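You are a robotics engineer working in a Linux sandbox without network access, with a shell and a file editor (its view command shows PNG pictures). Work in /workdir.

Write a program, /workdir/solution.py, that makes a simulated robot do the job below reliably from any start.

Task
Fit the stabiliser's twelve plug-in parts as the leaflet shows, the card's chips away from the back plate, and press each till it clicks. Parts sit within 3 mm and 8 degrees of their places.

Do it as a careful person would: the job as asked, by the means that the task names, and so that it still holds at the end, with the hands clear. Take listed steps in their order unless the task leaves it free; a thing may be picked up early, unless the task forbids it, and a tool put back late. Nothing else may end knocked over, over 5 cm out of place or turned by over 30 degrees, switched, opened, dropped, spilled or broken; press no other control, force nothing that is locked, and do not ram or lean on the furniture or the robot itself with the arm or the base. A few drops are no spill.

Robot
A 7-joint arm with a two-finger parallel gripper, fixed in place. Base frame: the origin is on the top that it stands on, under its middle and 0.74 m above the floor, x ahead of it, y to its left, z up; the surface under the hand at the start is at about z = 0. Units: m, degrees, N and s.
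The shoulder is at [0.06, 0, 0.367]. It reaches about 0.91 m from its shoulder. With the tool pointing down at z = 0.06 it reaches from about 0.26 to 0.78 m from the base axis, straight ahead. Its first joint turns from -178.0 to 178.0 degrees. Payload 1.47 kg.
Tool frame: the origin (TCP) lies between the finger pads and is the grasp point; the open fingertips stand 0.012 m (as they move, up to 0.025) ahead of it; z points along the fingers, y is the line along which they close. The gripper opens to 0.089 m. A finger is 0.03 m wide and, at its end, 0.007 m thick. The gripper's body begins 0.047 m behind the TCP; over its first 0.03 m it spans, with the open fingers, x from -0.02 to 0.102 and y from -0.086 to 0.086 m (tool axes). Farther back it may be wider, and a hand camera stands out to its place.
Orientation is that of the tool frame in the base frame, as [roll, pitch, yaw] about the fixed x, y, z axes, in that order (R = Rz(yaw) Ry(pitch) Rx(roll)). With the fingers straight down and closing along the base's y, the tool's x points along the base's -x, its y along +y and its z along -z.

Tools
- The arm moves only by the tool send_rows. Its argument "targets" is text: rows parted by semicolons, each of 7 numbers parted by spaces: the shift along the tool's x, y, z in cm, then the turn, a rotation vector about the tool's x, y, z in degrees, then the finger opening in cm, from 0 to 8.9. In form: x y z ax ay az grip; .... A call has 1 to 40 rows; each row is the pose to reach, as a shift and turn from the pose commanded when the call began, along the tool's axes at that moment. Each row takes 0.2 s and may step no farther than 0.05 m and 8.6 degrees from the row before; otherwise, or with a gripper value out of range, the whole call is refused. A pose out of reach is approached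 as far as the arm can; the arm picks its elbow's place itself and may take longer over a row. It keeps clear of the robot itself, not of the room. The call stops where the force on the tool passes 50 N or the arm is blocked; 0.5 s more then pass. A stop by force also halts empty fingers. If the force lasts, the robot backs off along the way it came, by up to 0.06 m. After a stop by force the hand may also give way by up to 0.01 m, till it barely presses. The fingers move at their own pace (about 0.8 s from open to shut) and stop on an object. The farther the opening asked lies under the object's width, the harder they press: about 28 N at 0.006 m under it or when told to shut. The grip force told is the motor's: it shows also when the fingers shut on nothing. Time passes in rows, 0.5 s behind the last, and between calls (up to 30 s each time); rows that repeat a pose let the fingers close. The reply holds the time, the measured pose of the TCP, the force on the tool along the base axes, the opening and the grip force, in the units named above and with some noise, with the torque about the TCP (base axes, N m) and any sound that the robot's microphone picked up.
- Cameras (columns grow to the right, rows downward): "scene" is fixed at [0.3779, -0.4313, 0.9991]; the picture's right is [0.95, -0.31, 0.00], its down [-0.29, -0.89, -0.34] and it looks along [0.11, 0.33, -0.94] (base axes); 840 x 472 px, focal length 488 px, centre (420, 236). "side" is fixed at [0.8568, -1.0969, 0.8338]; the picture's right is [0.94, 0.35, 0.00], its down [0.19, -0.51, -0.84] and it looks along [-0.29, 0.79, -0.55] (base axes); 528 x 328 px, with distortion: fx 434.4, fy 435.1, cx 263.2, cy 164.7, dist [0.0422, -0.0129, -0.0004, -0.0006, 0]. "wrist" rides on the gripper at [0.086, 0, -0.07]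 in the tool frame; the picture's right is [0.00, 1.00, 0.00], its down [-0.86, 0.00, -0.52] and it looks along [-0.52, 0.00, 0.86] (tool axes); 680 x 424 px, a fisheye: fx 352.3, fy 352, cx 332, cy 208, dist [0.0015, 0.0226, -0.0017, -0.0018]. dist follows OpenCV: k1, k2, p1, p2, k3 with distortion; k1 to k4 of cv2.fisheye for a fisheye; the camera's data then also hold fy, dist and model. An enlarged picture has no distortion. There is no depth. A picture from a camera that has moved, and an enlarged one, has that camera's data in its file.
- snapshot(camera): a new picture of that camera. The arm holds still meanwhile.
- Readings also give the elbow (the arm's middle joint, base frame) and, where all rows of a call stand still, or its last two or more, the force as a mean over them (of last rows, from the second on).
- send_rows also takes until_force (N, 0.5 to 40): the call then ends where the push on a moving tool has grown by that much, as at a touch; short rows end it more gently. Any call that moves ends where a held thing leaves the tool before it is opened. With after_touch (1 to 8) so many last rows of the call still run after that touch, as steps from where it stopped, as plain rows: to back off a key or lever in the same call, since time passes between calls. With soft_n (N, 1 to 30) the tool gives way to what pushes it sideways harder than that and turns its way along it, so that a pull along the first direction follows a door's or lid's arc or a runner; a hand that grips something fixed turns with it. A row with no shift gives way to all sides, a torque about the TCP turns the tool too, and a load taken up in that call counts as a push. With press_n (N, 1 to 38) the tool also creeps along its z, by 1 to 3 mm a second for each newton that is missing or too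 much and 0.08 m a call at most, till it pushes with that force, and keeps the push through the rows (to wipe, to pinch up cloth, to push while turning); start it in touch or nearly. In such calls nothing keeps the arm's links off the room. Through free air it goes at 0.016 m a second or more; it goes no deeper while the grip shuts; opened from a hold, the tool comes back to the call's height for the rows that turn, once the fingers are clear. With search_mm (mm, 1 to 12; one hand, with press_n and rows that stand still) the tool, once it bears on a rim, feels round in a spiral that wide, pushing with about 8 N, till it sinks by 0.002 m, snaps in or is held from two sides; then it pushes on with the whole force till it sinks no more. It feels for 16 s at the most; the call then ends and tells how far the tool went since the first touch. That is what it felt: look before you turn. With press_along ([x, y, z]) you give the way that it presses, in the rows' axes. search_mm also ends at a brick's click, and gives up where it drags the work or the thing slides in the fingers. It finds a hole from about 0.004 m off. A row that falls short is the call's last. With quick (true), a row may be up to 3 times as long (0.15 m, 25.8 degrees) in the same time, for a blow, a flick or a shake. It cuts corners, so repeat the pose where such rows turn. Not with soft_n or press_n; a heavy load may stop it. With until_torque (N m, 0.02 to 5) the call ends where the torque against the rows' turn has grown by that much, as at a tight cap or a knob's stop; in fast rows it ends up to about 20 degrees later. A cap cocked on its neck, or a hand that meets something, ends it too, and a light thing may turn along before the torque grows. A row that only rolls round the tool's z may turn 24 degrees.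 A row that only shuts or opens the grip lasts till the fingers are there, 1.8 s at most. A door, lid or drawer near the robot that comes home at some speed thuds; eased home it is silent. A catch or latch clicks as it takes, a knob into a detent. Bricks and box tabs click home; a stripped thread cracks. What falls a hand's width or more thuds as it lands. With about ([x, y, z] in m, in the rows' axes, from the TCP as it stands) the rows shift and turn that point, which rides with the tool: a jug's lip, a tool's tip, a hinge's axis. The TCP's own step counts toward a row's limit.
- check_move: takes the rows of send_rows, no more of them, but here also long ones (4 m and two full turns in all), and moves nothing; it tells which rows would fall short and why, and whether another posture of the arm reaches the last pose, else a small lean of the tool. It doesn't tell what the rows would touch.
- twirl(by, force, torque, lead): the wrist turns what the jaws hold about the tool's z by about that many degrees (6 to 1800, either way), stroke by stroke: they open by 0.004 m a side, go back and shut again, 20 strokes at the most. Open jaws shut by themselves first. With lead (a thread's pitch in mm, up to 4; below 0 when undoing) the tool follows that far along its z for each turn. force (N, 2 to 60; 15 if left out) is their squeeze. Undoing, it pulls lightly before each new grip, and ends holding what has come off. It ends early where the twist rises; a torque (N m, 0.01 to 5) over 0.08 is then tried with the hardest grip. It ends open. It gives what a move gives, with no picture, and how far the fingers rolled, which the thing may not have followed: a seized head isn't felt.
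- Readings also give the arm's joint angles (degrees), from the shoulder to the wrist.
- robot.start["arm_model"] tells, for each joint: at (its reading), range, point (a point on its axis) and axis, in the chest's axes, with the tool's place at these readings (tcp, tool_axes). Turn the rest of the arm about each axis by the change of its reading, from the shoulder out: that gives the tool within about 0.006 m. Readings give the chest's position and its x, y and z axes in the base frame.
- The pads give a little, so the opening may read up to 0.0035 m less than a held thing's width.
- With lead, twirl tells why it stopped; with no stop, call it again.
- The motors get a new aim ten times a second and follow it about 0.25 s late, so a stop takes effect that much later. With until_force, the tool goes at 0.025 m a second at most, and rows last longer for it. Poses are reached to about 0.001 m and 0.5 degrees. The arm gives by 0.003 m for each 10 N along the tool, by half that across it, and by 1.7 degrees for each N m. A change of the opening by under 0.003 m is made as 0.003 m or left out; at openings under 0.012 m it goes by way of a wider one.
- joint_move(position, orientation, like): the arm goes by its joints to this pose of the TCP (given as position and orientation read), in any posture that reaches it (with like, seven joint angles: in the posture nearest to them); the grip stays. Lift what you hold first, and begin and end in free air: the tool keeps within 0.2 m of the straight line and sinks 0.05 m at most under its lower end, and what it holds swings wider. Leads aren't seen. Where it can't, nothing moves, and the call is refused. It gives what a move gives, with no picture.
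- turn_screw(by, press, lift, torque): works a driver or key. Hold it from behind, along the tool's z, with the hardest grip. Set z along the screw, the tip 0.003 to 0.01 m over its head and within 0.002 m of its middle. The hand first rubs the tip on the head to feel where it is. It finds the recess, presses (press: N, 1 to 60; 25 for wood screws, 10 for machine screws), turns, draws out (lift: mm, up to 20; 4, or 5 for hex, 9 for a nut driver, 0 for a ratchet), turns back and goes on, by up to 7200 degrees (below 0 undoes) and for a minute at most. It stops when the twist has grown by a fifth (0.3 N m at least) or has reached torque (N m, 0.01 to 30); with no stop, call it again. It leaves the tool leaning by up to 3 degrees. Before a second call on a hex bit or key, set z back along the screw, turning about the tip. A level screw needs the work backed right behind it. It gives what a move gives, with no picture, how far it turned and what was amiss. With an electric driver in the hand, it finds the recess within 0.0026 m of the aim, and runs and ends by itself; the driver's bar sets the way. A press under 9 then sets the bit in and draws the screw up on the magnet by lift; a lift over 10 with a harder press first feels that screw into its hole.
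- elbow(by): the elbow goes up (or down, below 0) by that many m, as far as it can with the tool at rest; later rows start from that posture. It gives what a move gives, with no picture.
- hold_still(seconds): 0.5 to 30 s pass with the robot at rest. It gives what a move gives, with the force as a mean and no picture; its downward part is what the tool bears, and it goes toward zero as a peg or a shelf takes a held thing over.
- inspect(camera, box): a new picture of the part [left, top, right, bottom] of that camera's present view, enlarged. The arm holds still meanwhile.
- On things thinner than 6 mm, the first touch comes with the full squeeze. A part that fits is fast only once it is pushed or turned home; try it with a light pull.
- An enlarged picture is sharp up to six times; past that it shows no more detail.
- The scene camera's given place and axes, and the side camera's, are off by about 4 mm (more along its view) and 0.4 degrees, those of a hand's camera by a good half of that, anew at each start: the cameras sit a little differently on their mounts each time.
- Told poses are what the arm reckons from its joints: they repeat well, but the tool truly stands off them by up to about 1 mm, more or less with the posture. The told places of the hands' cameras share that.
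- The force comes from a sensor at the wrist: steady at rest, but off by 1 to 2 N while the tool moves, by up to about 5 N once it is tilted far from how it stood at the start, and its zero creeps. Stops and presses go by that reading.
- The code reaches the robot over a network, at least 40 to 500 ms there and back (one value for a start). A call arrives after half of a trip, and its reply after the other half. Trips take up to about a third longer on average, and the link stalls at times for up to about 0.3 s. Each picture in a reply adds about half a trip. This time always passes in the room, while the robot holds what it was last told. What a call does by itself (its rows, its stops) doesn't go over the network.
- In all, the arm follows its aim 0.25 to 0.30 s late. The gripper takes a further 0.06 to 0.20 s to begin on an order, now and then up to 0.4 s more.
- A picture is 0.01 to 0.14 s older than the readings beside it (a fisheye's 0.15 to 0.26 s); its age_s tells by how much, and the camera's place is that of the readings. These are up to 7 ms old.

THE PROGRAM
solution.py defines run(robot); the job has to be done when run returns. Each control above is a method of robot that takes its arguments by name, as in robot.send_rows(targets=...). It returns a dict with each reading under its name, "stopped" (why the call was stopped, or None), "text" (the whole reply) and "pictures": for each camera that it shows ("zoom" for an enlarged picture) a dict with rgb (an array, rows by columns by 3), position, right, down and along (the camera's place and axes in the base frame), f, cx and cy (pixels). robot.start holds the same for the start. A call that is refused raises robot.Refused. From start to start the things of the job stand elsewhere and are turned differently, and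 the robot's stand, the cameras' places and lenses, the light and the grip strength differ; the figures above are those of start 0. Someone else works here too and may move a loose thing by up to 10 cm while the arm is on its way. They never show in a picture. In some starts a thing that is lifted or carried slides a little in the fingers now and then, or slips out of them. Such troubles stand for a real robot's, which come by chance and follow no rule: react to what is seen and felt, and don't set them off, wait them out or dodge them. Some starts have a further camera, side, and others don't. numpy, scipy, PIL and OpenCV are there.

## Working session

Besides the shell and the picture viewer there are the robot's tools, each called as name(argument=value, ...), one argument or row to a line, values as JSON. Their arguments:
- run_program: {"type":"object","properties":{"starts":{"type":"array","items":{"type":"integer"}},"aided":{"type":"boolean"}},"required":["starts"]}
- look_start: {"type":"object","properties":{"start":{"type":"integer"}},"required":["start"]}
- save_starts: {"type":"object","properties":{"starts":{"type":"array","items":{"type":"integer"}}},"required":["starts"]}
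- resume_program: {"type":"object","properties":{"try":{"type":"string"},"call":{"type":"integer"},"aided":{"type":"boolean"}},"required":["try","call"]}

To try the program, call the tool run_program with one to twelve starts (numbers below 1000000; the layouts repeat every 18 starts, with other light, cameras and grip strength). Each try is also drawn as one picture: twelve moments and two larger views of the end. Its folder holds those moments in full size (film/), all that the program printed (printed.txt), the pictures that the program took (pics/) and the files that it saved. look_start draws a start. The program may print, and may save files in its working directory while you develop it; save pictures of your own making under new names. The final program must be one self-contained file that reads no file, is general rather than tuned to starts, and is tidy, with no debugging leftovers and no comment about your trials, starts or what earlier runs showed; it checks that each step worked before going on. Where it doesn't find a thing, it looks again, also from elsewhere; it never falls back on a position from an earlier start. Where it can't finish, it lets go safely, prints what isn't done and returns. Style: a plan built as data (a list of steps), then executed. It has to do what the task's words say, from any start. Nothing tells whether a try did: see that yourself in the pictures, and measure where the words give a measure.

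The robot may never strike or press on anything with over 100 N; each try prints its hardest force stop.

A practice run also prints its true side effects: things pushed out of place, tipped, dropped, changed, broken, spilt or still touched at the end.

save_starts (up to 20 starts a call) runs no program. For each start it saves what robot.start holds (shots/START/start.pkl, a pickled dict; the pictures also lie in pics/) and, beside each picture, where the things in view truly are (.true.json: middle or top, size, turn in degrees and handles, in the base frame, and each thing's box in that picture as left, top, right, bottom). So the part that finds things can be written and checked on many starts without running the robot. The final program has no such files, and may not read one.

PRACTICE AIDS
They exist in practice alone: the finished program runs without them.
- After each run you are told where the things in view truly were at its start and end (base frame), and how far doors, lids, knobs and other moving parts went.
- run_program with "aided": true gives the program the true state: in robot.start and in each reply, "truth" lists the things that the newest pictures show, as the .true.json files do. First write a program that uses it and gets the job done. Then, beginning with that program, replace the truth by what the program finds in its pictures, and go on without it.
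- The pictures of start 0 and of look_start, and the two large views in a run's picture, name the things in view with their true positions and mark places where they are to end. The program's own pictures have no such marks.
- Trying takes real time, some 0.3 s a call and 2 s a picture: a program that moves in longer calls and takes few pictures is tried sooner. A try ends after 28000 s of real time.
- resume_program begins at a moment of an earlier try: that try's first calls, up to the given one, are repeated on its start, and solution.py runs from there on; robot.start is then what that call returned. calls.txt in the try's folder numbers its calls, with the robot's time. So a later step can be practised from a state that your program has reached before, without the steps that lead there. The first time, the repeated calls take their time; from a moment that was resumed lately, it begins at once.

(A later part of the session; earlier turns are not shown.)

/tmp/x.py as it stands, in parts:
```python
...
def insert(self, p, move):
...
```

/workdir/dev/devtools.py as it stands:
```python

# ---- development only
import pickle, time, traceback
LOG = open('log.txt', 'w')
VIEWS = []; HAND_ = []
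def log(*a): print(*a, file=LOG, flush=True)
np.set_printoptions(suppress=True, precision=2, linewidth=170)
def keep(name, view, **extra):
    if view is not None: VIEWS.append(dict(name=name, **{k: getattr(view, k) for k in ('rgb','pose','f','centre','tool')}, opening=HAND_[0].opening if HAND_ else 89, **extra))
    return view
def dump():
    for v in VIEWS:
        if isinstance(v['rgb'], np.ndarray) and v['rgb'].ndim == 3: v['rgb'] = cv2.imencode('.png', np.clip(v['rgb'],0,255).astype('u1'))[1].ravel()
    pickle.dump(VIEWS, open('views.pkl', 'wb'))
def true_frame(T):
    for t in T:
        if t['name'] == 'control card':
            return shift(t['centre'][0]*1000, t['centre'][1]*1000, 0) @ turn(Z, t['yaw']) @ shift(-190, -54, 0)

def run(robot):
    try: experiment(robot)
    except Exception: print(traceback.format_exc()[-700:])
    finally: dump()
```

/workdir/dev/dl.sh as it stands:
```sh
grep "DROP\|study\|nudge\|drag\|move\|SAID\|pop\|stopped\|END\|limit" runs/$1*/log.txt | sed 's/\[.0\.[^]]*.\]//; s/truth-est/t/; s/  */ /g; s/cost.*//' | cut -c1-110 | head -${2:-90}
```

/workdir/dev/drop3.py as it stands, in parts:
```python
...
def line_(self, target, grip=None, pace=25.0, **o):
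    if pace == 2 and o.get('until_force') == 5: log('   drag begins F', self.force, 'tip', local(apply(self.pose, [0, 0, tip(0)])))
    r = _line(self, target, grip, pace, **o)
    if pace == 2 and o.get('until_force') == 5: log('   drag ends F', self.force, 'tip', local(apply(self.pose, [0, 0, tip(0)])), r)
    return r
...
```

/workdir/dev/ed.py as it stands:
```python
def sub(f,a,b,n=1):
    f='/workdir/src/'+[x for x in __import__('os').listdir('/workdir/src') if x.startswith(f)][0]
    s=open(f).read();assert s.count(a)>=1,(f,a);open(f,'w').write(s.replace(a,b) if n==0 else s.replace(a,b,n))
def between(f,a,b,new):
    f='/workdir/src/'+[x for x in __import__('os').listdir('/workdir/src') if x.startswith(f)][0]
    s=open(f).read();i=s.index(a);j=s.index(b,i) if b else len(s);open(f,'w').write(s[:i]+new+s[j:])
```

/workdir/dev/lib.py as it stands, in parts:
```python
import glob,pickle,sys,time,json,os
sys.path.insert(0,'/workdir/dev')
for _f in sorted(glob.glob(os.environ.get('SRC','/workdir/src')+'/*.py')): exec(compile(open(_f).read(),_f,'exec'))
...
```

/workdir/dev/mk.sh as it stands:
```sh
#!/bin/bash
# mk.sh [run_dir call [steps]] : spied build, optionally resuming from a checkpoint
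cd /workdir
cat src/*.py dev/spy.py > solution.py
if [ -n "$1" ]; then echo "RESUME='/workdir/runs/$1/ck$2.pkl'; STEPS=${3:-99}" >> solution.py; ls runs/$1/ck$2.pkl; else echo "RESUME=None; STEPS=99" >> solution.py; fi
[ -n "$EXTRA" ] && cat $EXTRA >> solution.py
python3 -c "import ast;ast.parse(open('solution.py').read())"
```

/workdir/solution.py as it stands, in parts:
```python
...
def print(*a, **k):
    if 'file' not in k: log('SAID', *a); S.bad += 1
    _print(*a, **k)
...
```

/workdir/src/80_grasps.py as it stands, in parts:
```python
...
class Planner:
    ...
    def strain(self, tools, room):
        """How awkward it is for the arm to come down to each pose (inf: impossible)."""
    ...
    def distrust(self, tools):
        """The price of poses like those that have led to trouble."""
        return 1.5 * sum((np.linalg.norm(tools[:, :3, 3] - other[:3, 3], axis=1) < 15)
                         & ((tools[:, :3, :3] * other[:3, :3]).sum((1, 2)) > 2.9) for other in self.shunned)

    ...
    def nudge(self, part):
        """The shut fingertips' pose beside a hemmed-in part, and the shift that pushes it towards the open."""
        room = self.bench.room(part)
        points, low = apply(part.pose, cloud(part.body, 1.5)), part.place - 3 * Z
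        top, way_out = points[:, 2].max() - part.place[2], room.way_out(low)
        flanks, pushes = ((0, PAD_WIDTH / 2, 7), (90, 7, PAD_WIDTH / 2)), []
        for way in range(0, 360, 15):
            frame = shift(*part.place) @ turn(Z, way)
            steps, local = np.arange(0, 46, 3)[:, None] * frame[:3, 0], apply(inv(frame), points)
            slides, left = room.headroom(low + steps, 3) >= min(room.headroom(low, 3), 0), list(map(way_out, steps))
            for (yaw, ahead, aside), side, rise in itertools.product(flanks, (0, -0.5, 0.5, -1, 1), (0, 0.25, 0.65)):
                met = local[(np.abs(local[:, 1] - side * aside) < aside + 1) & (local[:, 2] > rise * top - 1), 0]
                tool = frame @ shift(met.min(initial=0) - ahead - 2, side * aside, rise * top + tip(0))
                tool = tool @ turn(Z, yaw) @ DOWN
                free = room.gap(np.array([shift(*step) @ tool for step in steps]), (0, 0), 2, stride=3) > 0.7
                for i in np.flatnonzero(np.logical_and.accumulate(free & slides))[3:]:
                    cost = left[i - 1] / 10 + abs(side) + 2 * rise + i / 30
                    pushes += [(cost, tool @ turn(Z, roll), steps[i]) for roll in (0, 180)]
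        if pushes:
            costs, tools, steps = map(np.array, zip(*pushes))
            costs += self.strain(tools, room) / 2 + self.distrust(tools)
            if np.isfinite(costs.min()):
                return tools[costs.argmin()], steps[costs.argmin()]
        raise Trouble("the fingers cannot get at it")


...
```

```bash
cd /workdir; bash dev/dl.sh 045 200 | grep -v "drag begins" | sed 's/ t \[.*//; s/drag ends F//' | head -70; dev/show.sh 045 | tail -8 | cut -c1-300
```

```text
 569 study True at [ 120.9 -290.1 12.5] up [ 0 0 10]
 569 move seat 
 577 DROP [ 16.6 -49.9 63.1]
 603 study True at [ 40.2 -49.2 31.1] up [ 0 10 0]
 603 nudge [ 10.7 -52.7 36.3] [24. 0.1 0. ]
 610  tip [ 29.3 -53.1 37.3] False
 618 study True at [ 49.3 -47.1 31.1] up [ 0 10 0]
 618 nudge [ 19.8 -54.1 36.3] [15. 0. 0.]
 624  [-1.8 -0.4 -0.5] tip [ 28.2 -54.5 36.3] False
 632 study True at [ 48.7 -47.3 31.1] up [ 0 10 0]
 632 nudge [ 78.5 -38.1 31.1] [-7.8 -4.5 -0. ]
 637  [-1. 0.1 -0.4] tip [ 70.4 -42.4 31.7] True
 645 study True at [ 42.3 -50.1 31.1] up [ 0 10 0]
 645 nudge [ 12.7 -53.7 36.3] [21. 0.1 0. ]
 653  [-1.6 0.1 -0.1] tip [ 28.5 -53.6 36.5] False
 661 study True at [ 48.3 -50.2 31.1] up [ 0 10 0]
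 661 nudge [ 18.8 -53.8 36.3] [15. 0. 0.]
 666  [-1.3 0.1 -0.1] tip [ 28.1 -53.5 36.4] False
 675 study True at [ 48.8 -50.3 31.1] up [10 0 0]
 675 nudge [ 65.7 -72.4 36.3] [-4.5 7.8 -0. ]
 679  tip [ 62. -64.1 38.1] True
 686 study True at [ 48. -50. 31.1] up [ 0 10 0]
 686 nudge [ 18.5 -53.6 36.3] [15. 0. 0.]
 694  [-1.6 0.3 0.4] tip [ 28.5 -54.3 36.4] False
 702 study True at [ 48.3 -49.8 31.1] up [10 0 0]
 702 nudge [ 18.8 -53.4 36.3] [15. 0. 0.]
 707  [-1.8 -0.4 -0.2] tip [ 28.5 -53. 36.5] False
 716 study True at [ 48.4 -50.1 31.1] up [ 0 10 0]
 716 nudge [ 18.9 -53.7 36.3] [15. 0. 0.]
 725  [-2.1 0. 0.2] tip [ 28.8 -54.2 36.7] False
 733 study True at [ 48.7 -49.6 31.1] up [ 0 10 0]
 733 nudge [ 65.6 -71.7 36.3] [-4.5 7.8 -0. ]
 737 * F=[0.1, 1.0, 1.5] w=0.0/21.5 pop stopped in row 5: the force on the tool changed by as much as was aske
 737  [0.1 1. 1.5] tip [ 65.2 -68. 37. ] False
 749 study True at [ 47.6 -49.6 31.1] up [ 0 10 0]
 749 nudge [ 18.1 -53.2 36.3] [15. 0. 0.]
 753  [-2.9 0.8 1.3] tip [ 29.8 -52.6 37.2] False
 761 study True at [ 49. -49.3 31.1] up [ 0 10 0]
 761 nudge [ 65.9 -71.4 36.3] [-4.5 7.8 -0. ]
 765  [0.4 0.4 1.6] tip [ 62.7 -63.5 38.3] False
 772 study True at [ 48.7 -49. 31.1] up [10 0 0]
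 772 nudge [ 65.4 -70.8 36.3] [-4.5 7.8 -0. ]
 776  [ 1.9 -1.8 1.7] tip [ 62.7 -63.5 38.3] True
 784 study True at [ 47.9 -49. 31.1] up [ 0 10 0]
 784 nudge [ 18.1 -52.6 36.3] [15. 0. 0.]
 793  [-3.4 -0.4 1.8] tip [ 30.5 -52. 37.8] False
 801 study True at [ 50.7 -48.7 31.1] up [ 0 10 0]
 801 nudge [ 77.7 -37.1 36.3] [-7.8 -4.5 -0. ]
 805  [0.3 0.3 1.6] tip [ 70.8 -41.5 37.2] True
 814 study True at [ 45.4 -50.5 31.1] up [ 0 10 0]
 814 nudge [ 65.2 -70.7 36.3] [-4.5 7.8 -0. ]
 819  [ 1.7 -1.3 1.3] tip [ 62.4 -62.7 37.8] True
 826 study True at [ 45.6 -57.1 31.1] up [ 0 10 0]
 826 nudge [ 15.9 -53.7 31.1] [9. 0. 0.]
 830  [-1.8 -0.1 -1.5] tip [ 25.3 -53.1 31. ] True
 838 study True at [ 52.8 -57.4 31.1] up [ 0 10 0]
 838 nudge [ 69.7 -79.5 36.3] [-4.5 7.8 -0. ]
 843  tip [ 66.6 -71.5 37.5] True
 850 study True at [ 50.7 -51.8 31.1] up [ 0 10 0]
 850 nudge [ 67.4 -73.5 36.3] [-4.5 7.8 -0. ]
 855  tip [ 64.2 -65.7 37.9] True
 862 study True at [ 49.8 -52.2 31.1] up [ 0 10 0]
 862 nudge [ 66.2 -73.5 36.3] [-4.5 7.8 -0. ]
 867  [-1.2 -1.4 2.9] tip [ 63. -65.8 38.3] True
 875 study True at [ 48.5 -48.2 31.1] up [ 0 10 0]
 875 nudge [ 77.5 -39.4 36.3] [-7.8 -4.5 -0. ]
 879  tip [ 71.6 -43.2 38.1] True
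 887 study True at [ 47.7 -48.5 31.1] up [10 0 0]
 887 nudge [ 76.7 -39.7 36.3] [-7.8 -4.5 -0. ]
 893  tip [ 69.1 -44.2 37.5] True
== 045_start110

563 pilot lamp: SE1.0 survey (603 NUDGE) (610 drag no) (618 NUDGE) (624 drag no) (632 NUDGE) (645 NUDGE) (653 drag no) (661 NUDGE) (666 drag no) (675 NUDGE) (686 NUDGE) (694 drag no) (702 NUDGE) (707 drag no) (716 NUDGE) (725 drag no) (733 NUDGE) [0.0/21.5 pop stopped in row 5: the force on the tool
923 end: 420
```

```bash
cd /workdir; python3 - <<'E'
import sys;sys.path.insert(0,'/workdir/dev')
from ed import *
sub('80','costs += self.strain(tools, room) / 2 + self.distrust(tools)','costs += self.strain(tools, room) / 2 + 3 * self.distrust(tools)')
E
(echo "SALT=7; WHO='pilot lamp'; COUNT=0"; cat dev/drop3.py) > /tmp/x.py; EXTRA=/tmp/x.py dev/mk.sh 036_start110 563 3
```

```text
runs/036_start110/ck563.pkl
```

resume_program(
  try="036_start110",
  call=563,
  aided=true,
)

```text
start 110: the program ran to its end; ended at 1241 s after 143 calls; force stops 0; side effects: none; picture: runs/046_start110/film.png
truly, at the start (base frame, m): blue relay middle [0.302, 0.194, 0.022], turned -152.0 degrees; orange relay middle [0.1, 0.424, 0.022], turned 120.0 degrees; black relay middle [0.213, 0.398, 0.022], turned 171.0 degrees; cartridge fuse middle [0.205, 0.29, 0.023], turned 0.0 degrees; cartridge fuse middle [0.135, 0.29, 0.023], turned 0.0 degrees; fuse cover middle [0.168, 0.232, 0.023], turned 168.0 degrees; control card middle [0.58, 0.376, 0.034], turned 0.0 degrees; green link block middle [0.6, 0.302, 0.018], turned -71.0 degrees; grey link block middle [0.556, 0.164, 0.018], turned -160.0 degrees; pilot lamp middle [0.621, 0.256, 0.019], turned 67.0 degrees; heat sink middle [0.584, 0.197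, 0.016], turned -9.0 degrees; trimmer cap middle [0.679, 0.261, 0.019], turned -149.0 degrees
truly, at the end (base frame, m): blue relay middle [0.306, 0.327, 0.045], turned 2.0 degrees; orange relay middle [0.353, 0.327, 0.045], turned 0.0 degrees; black relay middle [0.4, 0.327, 0.045], turned 0.0 degrees; cartridge fuse middle [0.319, 0.276, 0.036], turned 0.0 degrees; cartridge fuse middle [0.319, 0.25, 0.036], turned 0.0 degrees; fuse cover middle [0.319, 0.263, 0.035], turned -90.0 degrees; control card middle [0.463, 0.329, 0.046], turned 0.0 degrees; green link block middle [0.386, 0.251, 0.035], turned 0.0 degrees; grey link block middle [0.433, 0.251, 0.035], turned 0.0 degrees; pilot lamp middle [0.383, 0.286, 0.036], turned 149.0 degrees; heat sink middle [0.433, 0.291, 0.036], turned 0.0 degrees; trimmer cap middle [0.481, 0.261, 0.041], turned 145.0 degrees
All twelve parts are fitted.
```

```bash
cd /workdir; dev/show.sh 046 | cut -c1-300
```

```text
== 046_start110

563 pilot lamp: SE1.0 p snap p
595 black relay: tip p p p p
612 fuse cover: tip p p p p
629 green link block: tip p p p p
646 grey link block: tip p p p p
663 heat sink: tip p p p p
681 pilot lamp: tip p p p p <706 All twelve parts are fitted.>
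706 end: 133
```

```bash
cd /workdir; dev/build.sh; awk 'length>120{print FILENAME": "FNR": "$0}' src/*.py; python3 - <<'E'
import ast,re,collections
s=open('/workdir/solution.py').read();t=ast.parse(s)
cnt=collections.Counter(re.findall(r'[A-Za-z_]\w*',s))
names=set()
for n in ast.walk(t):
    if isinstance(n,(ast.FunctionDef,ast.ClassDef)): names.add(n.name)
    if isinstance(n,ast.Name) and isinstance(n.ctx,ast.Store): names.add(n.id)
    if isinstance(n,ast.Attribute) and isinstance(n.ctx,ast.Store): names.add(n.attr)
    if isinstance(n,ast.arg): names.add(n.arg)
    if isinstance(n,ast.alias): names.add(n.asname or n.name)
print([n for n in names if cnt[n]<2])
for f in ast.walk(t):
    if isinstance(f,ast.FunctionDef):
        st={n.id for n in ast.walk(f) if isinstance(n,ast.Name) and isinstance(n.ctx,ast.Store)}|{a.arg for a in f.args.args}
        ld={n.id for n in ast.walk(f) if isinstance(n,ast.Name) and isinstance(n.ctx,ast.Load)}
        u=st-ld-{'_','self'}
        if u: print(f.name,u)
print(len(re.findall(r'\n\n\n\n',s)), 'while:',re.findall(r'while .*',s))
E
cat src/10_geometry.py | head -30; cat src/20_arm.py
```

```text
src/35_models.py: 71:     seams = [[(-7.5, y, 16.6), (7.5, y, 16.6)] for y in (-5, 5)] + [[(x, -3.6, 16.6), (x, 3.6, 16.6)] for x in (-7.5, 7.5)]
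src/35_models.py: 143:         *(part(f"{colour} relay", relay(colour), 26, 7, {0: 21, 1: 28, 2: 38}) for colour in ("blue", "orange", "black")),
src/70_eyes.py: 172:             places = likely_places(part, backdrops, grid, ruled_out + [(o.place, o.body.area ** 0.5 / 2) for o in others])
['on_level', 'run']
2 while: ['while it is known', 'while len(places) < count and score.max() > 0.1:', 'while rows:', 'while not (views and self.shows_seated(part, views)):']
"""Fit the stabiliser's twelve plug-in parts in the order of its leaflet.

Lengths are millimetres, angles degrees, poses 4x4 matrices.
"""
import contextlib
import functools
import itertools
from dataclasses import dataclass, field, replace

import cv2
import numpy as np
from scipy.ndimage import gaussian_filter1d
from scipy.spatial import ConvexHull
from scipy.spatial.transform import Rotation

# --------------------------------------------------------------------------- geometry

X, Y, Z = np.eye(3)


def pose(rotation=np.eye(3), position=(0, 0, 0)):
    T = np.eye(4)
    T[:3, :3], T[:3, 3] = rotation, position
    return T


def shift(x=0.0, y=0.0, z=0.0):
    return pose(position=(x, y, z))



# --------------------------------------------------------------------------- the arm

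ARM_RADIUS = 70
LEAST_ELBOW = 29    # the elbow is kept bent at least that far


class Arm:
    """Kinematics, built from the robot's own description of its joints."""

    def __init__(self, start):
        model = start["arm_model"]
        chest = pose(np.array(start["chest axes"]).T, np.array(start["chest position"]) * 1000)
        self.points = apply(chest, np.array(model["point"]) * 1000)
        self.axes = unit(np.array(model["axis"]) @ chest[:3, :3].T)
        axes = Rotation.from_matrix(np.array(model["tool_axes"]).T).as_matrix()
        self.tool = chest @ pose(axes, np.array(model["tcp"]) * 1000)
        self.at = np.array(model["at"])
        self.low, self.high = np.array(model["range"]).T
        self.shoulder = self.points[1]

    def forward(self, q):
        """Tool poses, joint points and joint axes for rows of joint angles."""
        q = np.atleast_2d(q)
        R, p = np.tile(np.eye(3), (len(q), 1, 1)), np.zeros((len(q), 3))
        points, axes = [], []
        for j, angle in enumerate(np.radians(q - self.at).T):
            points.append(R @ self.points[j] + p)
            axes.append(R @ self.axes[j])
            K = np.cross(np.eye(3), self.axes[j])
            s, c = np.sin(angle)[:, None, None], np.cos(angle)[:, None, None]
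            R = R @ (np.eye(3) + s * K + (1 - c) * (K @ K))
            p = points[-1] - R @ self.points[j]
        T = np.tile(np.eye(4), (len(q), 1, 1))
        T[:, :3, :3], T[:, :3, 3] = R, p
        return T @ self.tool, np.stack(points, 1), np.stack(axes, 1)

    def follow(self, targets, q, rounds=25, tidy=0.0):
        """Joint angles near q that reach the targets, and whether they do."""
        q = np.array(np.broadcast_to(q, (len(targets), 7)), float)
        for left in range(rounds, -1, -1):
            T, points, axes = self.forward(q)
            spin = Rotation.from_matrix(targets[:, :3, :3] @ T[:, :3, :3].transpose(0, 2, 1))
            error = np.hstack([(targets - T)[:, :3, 3] / 300, spin.as_rotvec()])
            if not left:
                break
            J = np.dstack([np.cross(axes, T[:, None, :3, 3] - points) / 300, axes])
            P = J @ np.linalg.inv(J.transpose(0, 2, 1) @ J + 1e-3 * np.eye(6))
            wish = np.radians(np.clip(q, self.low + 30, self.high - 30) - q) * 2
            wish[:, 2] -= np.radians(q[:, 2])
            wish *= tidy if left > 5 else 0
            error = error - (wish[:, None] @ J)[:, 0]
            step = np.degrees((P @ error[..., None])[..., 0] + wish)
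            step /= np.maximum(1, np.abs(step).max(1, keepdims=True) / 25)
            q = np.clip(q + step, self.low + 6, self.high - 6)
            q[:, 3] = np.maximum(q[:, 3], LEAST_ELBOW)
        return q, np.abs(error).max(1) < 1e-3

    def solve(self, targets):
        """An elbow-up posture for each target, and how awkward it is (inf: out of reach)."""
        q, strain = self.solve_from(targets, 60)
        awkward = np.flatnonzero(strain > 1.5)
        if len(awkward):    # the wrist may bend the other way
            other, its_strain = self.solve_from(targets[awkward], -50)
            better = its_strain < strain[awkward]
            q[awkward[better]], strain[awkward[better]] = other[better], its_strain[better]
        return q, strain

    def solve_from(self, targets, wrist_bend):
        wrist = targets[:, :3, 3] - 250 * targets[:, :3, 2] - self.shoulder
        q = np.tile([0.0, 20, 0, 100, 0, wrist_bend, 0], (len(targets), 1))
        q[:, 0] = heading(wrist)
        seeded = self.forward(q)[0]
        relative = seeded[:, :3, :3].transpose(0, 2, 1) @ targets[:, :3, :3]
        roll = relative[:, 1, 0] - relative[:, 0, 1], relative[:, 0, 0] + relative[:, 1, 1]
        q[:, 6] = np.clip(np.degrees(np.arctan2(*roll)), -160, 160)
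        q, reached = self.follow(targets, q, tidy=0.4)
        return q, np.where(reached, self.strain(q), np.inf)

    def strain(self, q):
        """How awkward postures are (inf: the elbow is not up)."""
        near_limit = np.maximum(0, 25 - np.minimum(q - self.low, self.high - q)).sum(1)
        strain = near_limit / 10 + np.abs(q[:, 2]) / 30 + np.maximum(0, 50 - q[:, 3]) / 10
        strain += np.maximum(0, 20 - np.abs(q[:, 5])) / 10 + np.maximum(0, np.abs(q[:, 4]) - 70) / 40
        return np.where(np.abs(q[:, 2]) < 50, strain, np.inf)

    def balls(self, q):
        """Centres of balls (radius ARM_RADIUS) that fill the arm from the elbow to the wrist."""
        points = self.forward(q)[1]
        elbow, wrist, flange = points[:, 3], points[:, 4], points[:, 6]
        forearm = [elbow + (wrist - elbow) * t for t in np.linspace(0, 1, 6)]
        return np.stack(forearm + [(wrist + flange) / 2], 1)
```

```bash
cd /workdir; cat dev/build.sh; cat dev/mk.sh; wc -l src/*.py; awk 'length>120 {print FILENAME": "FNR": "length}' src/*.py; grep -n "on_level" src/*.py
```

```text
#!/bin/bash
cd /workdir
if [ -n "$1" ]; then cat $(ls src/*.py | grep -v 99_) dev/devtools.py "$@" > solution.py; else cat src/*.py > solution.py; fi
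python3 -c "import ast;ast.parse(open('solution.py').read())"
#!/bin/bash
# mk.sh [run_dir call [steps]] : spied build, optionally resuming from a checkpoint
cd /workdir
cat src/*.py dev/spy.py > solution.py
if [ -n "$1" ]; then echo "RESUME='/workdir/runs/$1/ck$2.pkl'; STEPS=${3:-99}" >> solution.py; ls runs/$1/ck$2.pkl; else echo "RESUME=None; STEPS=99" >> solution.py; fi
[ -n "$EXTRA" ] && cat $EXTRA >> solution.py
python3 -c "import ast;ast.parse(open('solution.py').read())"
    71 src/10_geometry.py
    93 src/20_arm.py
    55 src/30_camera.py
    42 src/31_colours.py
   115 src/32_solids.py
   183 src/35_models.py
   160 src/40_edges.py
    83 src/45_search.py
    79 src/50_room.py
   242 src/55_finding.py
   221 src/60_hand.py
    85 src/65_bench.py
   272 src/70_eyes.py
   268 src/80_grasps.py
   202 src/90_job.py
    30 src/99_run.py
  2201 total
src/35_models.py: 71: 123
src/35_models.py: 143: 122
src/70_eyes.py: 172: 122
src/30_camera.py:32:    def on_level(self, pixels, height):
```

```bash
cd /workdir; cat src/10_geometry.py src/20_arm.py src/30_camera.py src/31_colours.py
```

```text
"""Fit the stabiliser's twelve plug-in parts in the order of its leaflet.

Lengths are millimetres, angles degrees, poses 4x4 matrices.
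"""
import contextlib
import functools
import itertools
from dataclasses import dataclass, field, replace

import cv2
import numpy as np
from scipy.ndimage import gaussian_filter1d
from scipy.spatial import ConvexHull
from scipy.spatial.transform import Rotation

# --------------------------------------------------------------------------- geometry

X, Y, Z = np.eye(3)


def pose(rotation=np.eye(3), position=(0, 0, 0)):
    T = np.eye(4)
    T[:3, :3], T[:3, 3] = rotation, position
    return T


def shift(x=0.0, y=0.0, z=0.0):
    return pose(position=(x, y, z))


def turn(axis, angle):
    return pose(Rotation.from_rotvec(np.multiply(axis, angle), degrees=True).as_matrix())


def inv(T):
    return np.linalg.inv(T)


def apply(T, points):
    return np.asarray(points, float) @ T[:3, :3].T + T[:3, 3]


def unit(v):
    return v / np.maximum(np.linalg.norm(v, axis=-1, keepdims=True), 1e-12)


def twist(v):
    """Pose from a shift (v[:3]) and a rotation vector (v[3:])."""
    return pose(Rotation.from_rotvec(v[3:], degrees=True).as_matrix(), v[:3])


def untwist(T):
    return np.r_[T[:3, 3], Rotation.from_matrix(T[:3, :3]).as_rotvec(degrees=True)]


def apart(A, B):
    """Distance and angle between two poses."""
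    v = untwist(inv(A) @ B)
    return np.linalg.norm(v[:3]), np.linalg.norm(v[3:])


def heading(v):
    return np.degrees(np.arctan2(v[..., 1], v[..., 0]))


def wrap(angle, period=360):
    return (angle + period / 2) % period - period / 2



DOWN = turn(X, 180)     # the tool pointing straight down

# --------------------------------------------------------------------------- the arm

ARM_RADIUS = 70
LEAST_ELBOW = 29    # the elbow is kept bent at least that far


class Arm:
    """Kinematics, built from the robot's own description of its joints."""

    def __init__(self, start):
        model = start["arm_model"]
        chest = pose(np.array(start["chest axes"]).T, np.array(start["chest position"]) * 1000)
        self.points = apply(chest, np.array(model["point"]) * 1000)
        self.axes = unit(np.array(model["axis"]) @ chest[:3, :3].T)
        axes = Rotation.from_matrix(np.array(model["tool_axes"]).T).as_matrix()
        self.tool = chest @ pose(axes, np.array(model["tcp"]) * 1000)
        self.at = np.array(model["at"])
        self.low, self.high = np.array(model["range"]).T
        self.shoulder = self.points[1]

    def forward(self, q):
        """Tool poses, joint points and joint axes for rows of joint angles."""
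        q = np.atleast_2d(q)
        R, p = np.tile(np.eye(3), (len(q), 1, 1)), np.zeros((len(q), 3))
        points, axes = [], []
        for j, angle in enumerate(np.radians(q - self.at).T):
            points.append(R @ self.points[j] + p)
            axes.append(R @ self.axes[j])
            K = np.cross(np.eye(3), self.axes[j])
            s, c = np.sin(angle)[:, None, None], np.cos(angle)[:, None, None]
            R = R @ (np.eye(3) + s * K + (1 - c) * (K @ K))
            p = points[-1] - R @ self.points[j]
        T = np.tile(np.eye(4), (len(q), 1, 1))
        T[:, :3, :3], T[:, :3, 3] = R, p
        return T @ self.tool, np.stack(points, 1), np.stack(axes, 1)

    def follow(self, targets, q, rounds=25, tidy=0.0):
        """Joint angles near q that reach the targets, and whether they do."""
        q = np.array(np.broadcast_to(q, (len(targets), 7)), float)
        for left in range(rounds, -1, -1):
            T, points, axes = self.forward(q)
            spin = Rotation.from_matrix(targets[:, :3, :3] @ T[:, :3, :3].transpose(0, 2, 1))
            error = np.hstack([(targets - T)[:, :3, 3] / 300, spin.as_rotvec()])
            if not left:
                break
            J = np.dstack([np.cross(axes, T[:, None, :3, 3] - points) / 300, axes])
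            P = J @ np.linalg.inv(J.transpose(0, 2, 1) @ J + 1e-3 * np.eye(6))
            wish = np.radians(np.clip(q, self.low + 30, self.high - 30) - q) * 2
            wish[:, 2] -= np.radians(q[:, 2])
            wish *= tidy if left > 5 else 0
            error = error - (wish[:, None] @ J)[:, 0]
            step = np.degrees((P @ error[..., None])[..., 0] + wish)
            step /= np.maximum(1, np.abs(step).max(1, keepdims=True) / 25)
            q = np.clip(q + step, self.low + 6, self.high - 6)
            q[:, 3] = np.maximum(q[:, 3], LEAST_ELBOW)
        return q, np.abs(error).max(1) < 1e-3

    def solve(self, targets):
        """An elbow-up posture for each target, and how awkward it is (inf: out of reach)."""
        q, strain = self.solve_from(targets, 60)
        awkward = np.flatnonzero(strain > 1.5)
        if len(awkward):    # the wrist may bend the other way
            other, its_strain = self.solve_from(targets[awkward], -50)
            better = its_strain < strain[awkward]
            q[awkward[better]], strain[awkward[better]] = other[better], its_strain[better]
        return q, strain

    def solve_from(self, targets, wrist_bend):
        wrist = targets[:, :3, 3] - 250 * targets[:, :3, 2] - self.shoulder
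        q = np.tile([0.0, 20, 0, 100, 0, wrist_bend, 0], (len(targets), 1))
        q[:, 0] = heading(wrist)
        seeded = self.forward(q)[0]
        relative = seeded[:, :3, :3].transpose(0, 2, 1) @ targets[:, :3, :3]
        roll = relative[:, 1, 0] - relative[:, 0, 1], relative[:, 0, 0] + relative[:, 1, 1]
        q[:, 6] = np.clip(np.degrees(np.arctan2(*roll)), -160, 160)
        q, reached = self.follow(targets, q, tidy=0.4)
        return q, np.where(reached, self.strain(q), np.inf)

    def strain(self, q):
        """How awkward postures are (inf: the elbow is not up)."""
        near_limit = np.maximum(0, 25 - np.minimum(q - self.low, self.high - q)).sum(1)
        strain = near_limit / 10 + np.abs(q[:, 2]) / 30 + np.maximum(0, 50 - q[:, 3]) / 10
        strain += np.maximum(0, 20 - np.abs(q[:, 5])) / 10 + np.maximum(0, np.abs(q[:, 4]) - 70) / 40
        return np.where(np.abs(q[:, 2]) < 50, strain, np.inf)

    def balls(self, q):
        """Centres of balls (radius ARM_RADIUS) that fill the arm from the elbow to the wrist."""
        points = self.forward(q)[1]
        elbow, wrist, flange = points[:, 3], points[:, 4], points[:, 6]
        forearm = [elbow + (wrist - elbow) * t for t in np.linspace(0, 1, 6)]
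        return np.stack(forearm + [(wrist + flange) / 2], 1)


# --------------------------------------------------------------------------- pictures


def camera_pose(picture):
    axes = np.array([picture["right"], picture["down"], picture["along"]]).T
    return pose(Rotation.from_matrix(axes).as_matrix(), np.array(picture["position"]) * 1000)


@dataclass
class View:
    """A picture without distortion, and the pose of the camera that took it."""
    rgb: np.ndarray
    pose: np.ndarray
    f: float
    centre: np.ndarray
    tool: np.ndarray = None     # for the wrist camera: where the tool stood
    robot: tuple = ()           # the robot's own pieces that may show, as (body, pose) pairs

    @property
    def eye(self):
        return self.pose[:3, 3]

    def project(self, points):
        p = (points - self.eye) @ self.pose[:3, :3]
        return self.centre + self.f * p[..., :2] / np.maximum(p[..., 2:], 1e-6)

    def rays(self, pixels):
        p = (np.asarray(pixels, float) - self.centre) / self.f
        return unit(np.concatenate([p, np.ones_like(p[..., :1])], -1) @ self.pose[:3, :3].T)

    def on_level(self, pixels, height):
        rays = self.rays(pixels)
        return self.eye + rays * (height - self.eye[2]) / np.minimum(rays[..., 2:], -1e-6)

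    def scale(self, point):
        """Pixels to a millimetre at that point."""
        return self.f / ((point - self.eye) @ self.pose[:3, 2])

    def shows(self, pixels, margin=0):
        size = np.array(self.rgb.shape[1::-1])
        return ((pixels >= margin) & (pixels <= size - 1 - margin)).all(-1)


def raw_pixels(lens, camera, points):
    """Where a camera's unenlarged picture shows the points."""
    p = apply(inv(camera), points)
    radius = np.maximum(np.hypot(p[..., 0], p[..., 1]), 1e-9)
    angle = np.arctan2(radius, p[..., 2])
    if lens.get("model") == "fisheye":
        reach = angle * (1 + sum(k * angle ** (2 * i + 2) for i, k in enumerate(lens["dist"])))
    else:
        reach = np.tan(np.minimum(angle, 1.5))
    return np.array([lens["cx"], lens["cy"]]) + lens["f"] * p[..., :2] * (reach / radius)[..., None]


# --------------------------------------------------------------------------- colours

HUES = {    # hue, its spread, and the weakest and strongest tint that count as the colour
    "blue": (183, 12, 0.35, 1.6), "orange": (1, 7, 0.56, 1.8), "red": (-27, 7, 0.45, 1.9),
    "yellow": (25, 5, 0.65, 1.9), "brass": (20, 7, 0.5, 1.8), "green": (105, 24, 0.33, 1.1),
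    "mat": (95, 28, 0.08, 0.22), "wood": (8, 9, 0.2, 0.62),
}
GREYS = {   # least and most warmth, least and most brightness
    "black": (-0.06, 0.1, 0, 85), "grey": (-0.09, 0.06, 80, 999), "white": (-0.06, 0.09, 80, 999),
    "clear": (-0.08, 0.14, 80, 999), "steel": (-0.07, 0.07, 0, 999), "robot": (-0.07, 0.07, 0, 999),
}
LOOK_ALIKES = {"orange": ["wood", "brass"], "brass": ["wood", "yellow", "orange"], "yellow": ["brass"],
               **dict.fromkeys(GREYS, list(GREYS)), "white": ["grey", "clear", "steel", "robot"]}
MAT_COLOUR = np.array([87, 100, 88])
WOOD_TINT = np.array([0.27, 0.04])


def tint(rgb):
    """Warmth and greenness, which stay the same in light and shade."""
    r, g, b = np.moveaxis(np.log(np.asarray(rgb, np.float32) + 4), -1, 0)
    return np.stack([(r - b) / 2 ** .5, (2 * g - r - b) / 6 ** .5], -1)


def likeness(tints, colour):
    """From 0 to 1, how much the tints look like the named colour."""
    if colour in GREYS:
        coolest, warmest = GREYS[colour][:2]
        off = np.square((tints - np.clip(tints, (coolest, -0.05), (warmest, 0.055))) / 0.02).sum(-1)
    else:
        hue, spread, weakest, strongest = HUES[colour]
        strength = np.linalg.norm(tints, axis=-1)
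        nearest = np.clip(strength, weakest, strongest)
        off = ((strength - nearest) / (0.2 * nearest + 0.01)) ** 2 + (wrap(heading(tints) - hue) / spread) ** 2
    return np.exp(-off / 2)


def tinged(rgb, colour):
    """From 0 to 1, how much the pixels look like that colour on a face that mirrors the wooden table."""
    shares = (0.5, 1.0) if colour == "black" else (0.35,) if colour in GREYS else (0.6,)
    like = np.max([likeness(tint(rgb) - share * WOOD_TINT, colour) for share in shares], 0)
    return like * np.clip((70 - rgb.mean(-1)) / 20, 0, 1) if colour == "black" else like
```

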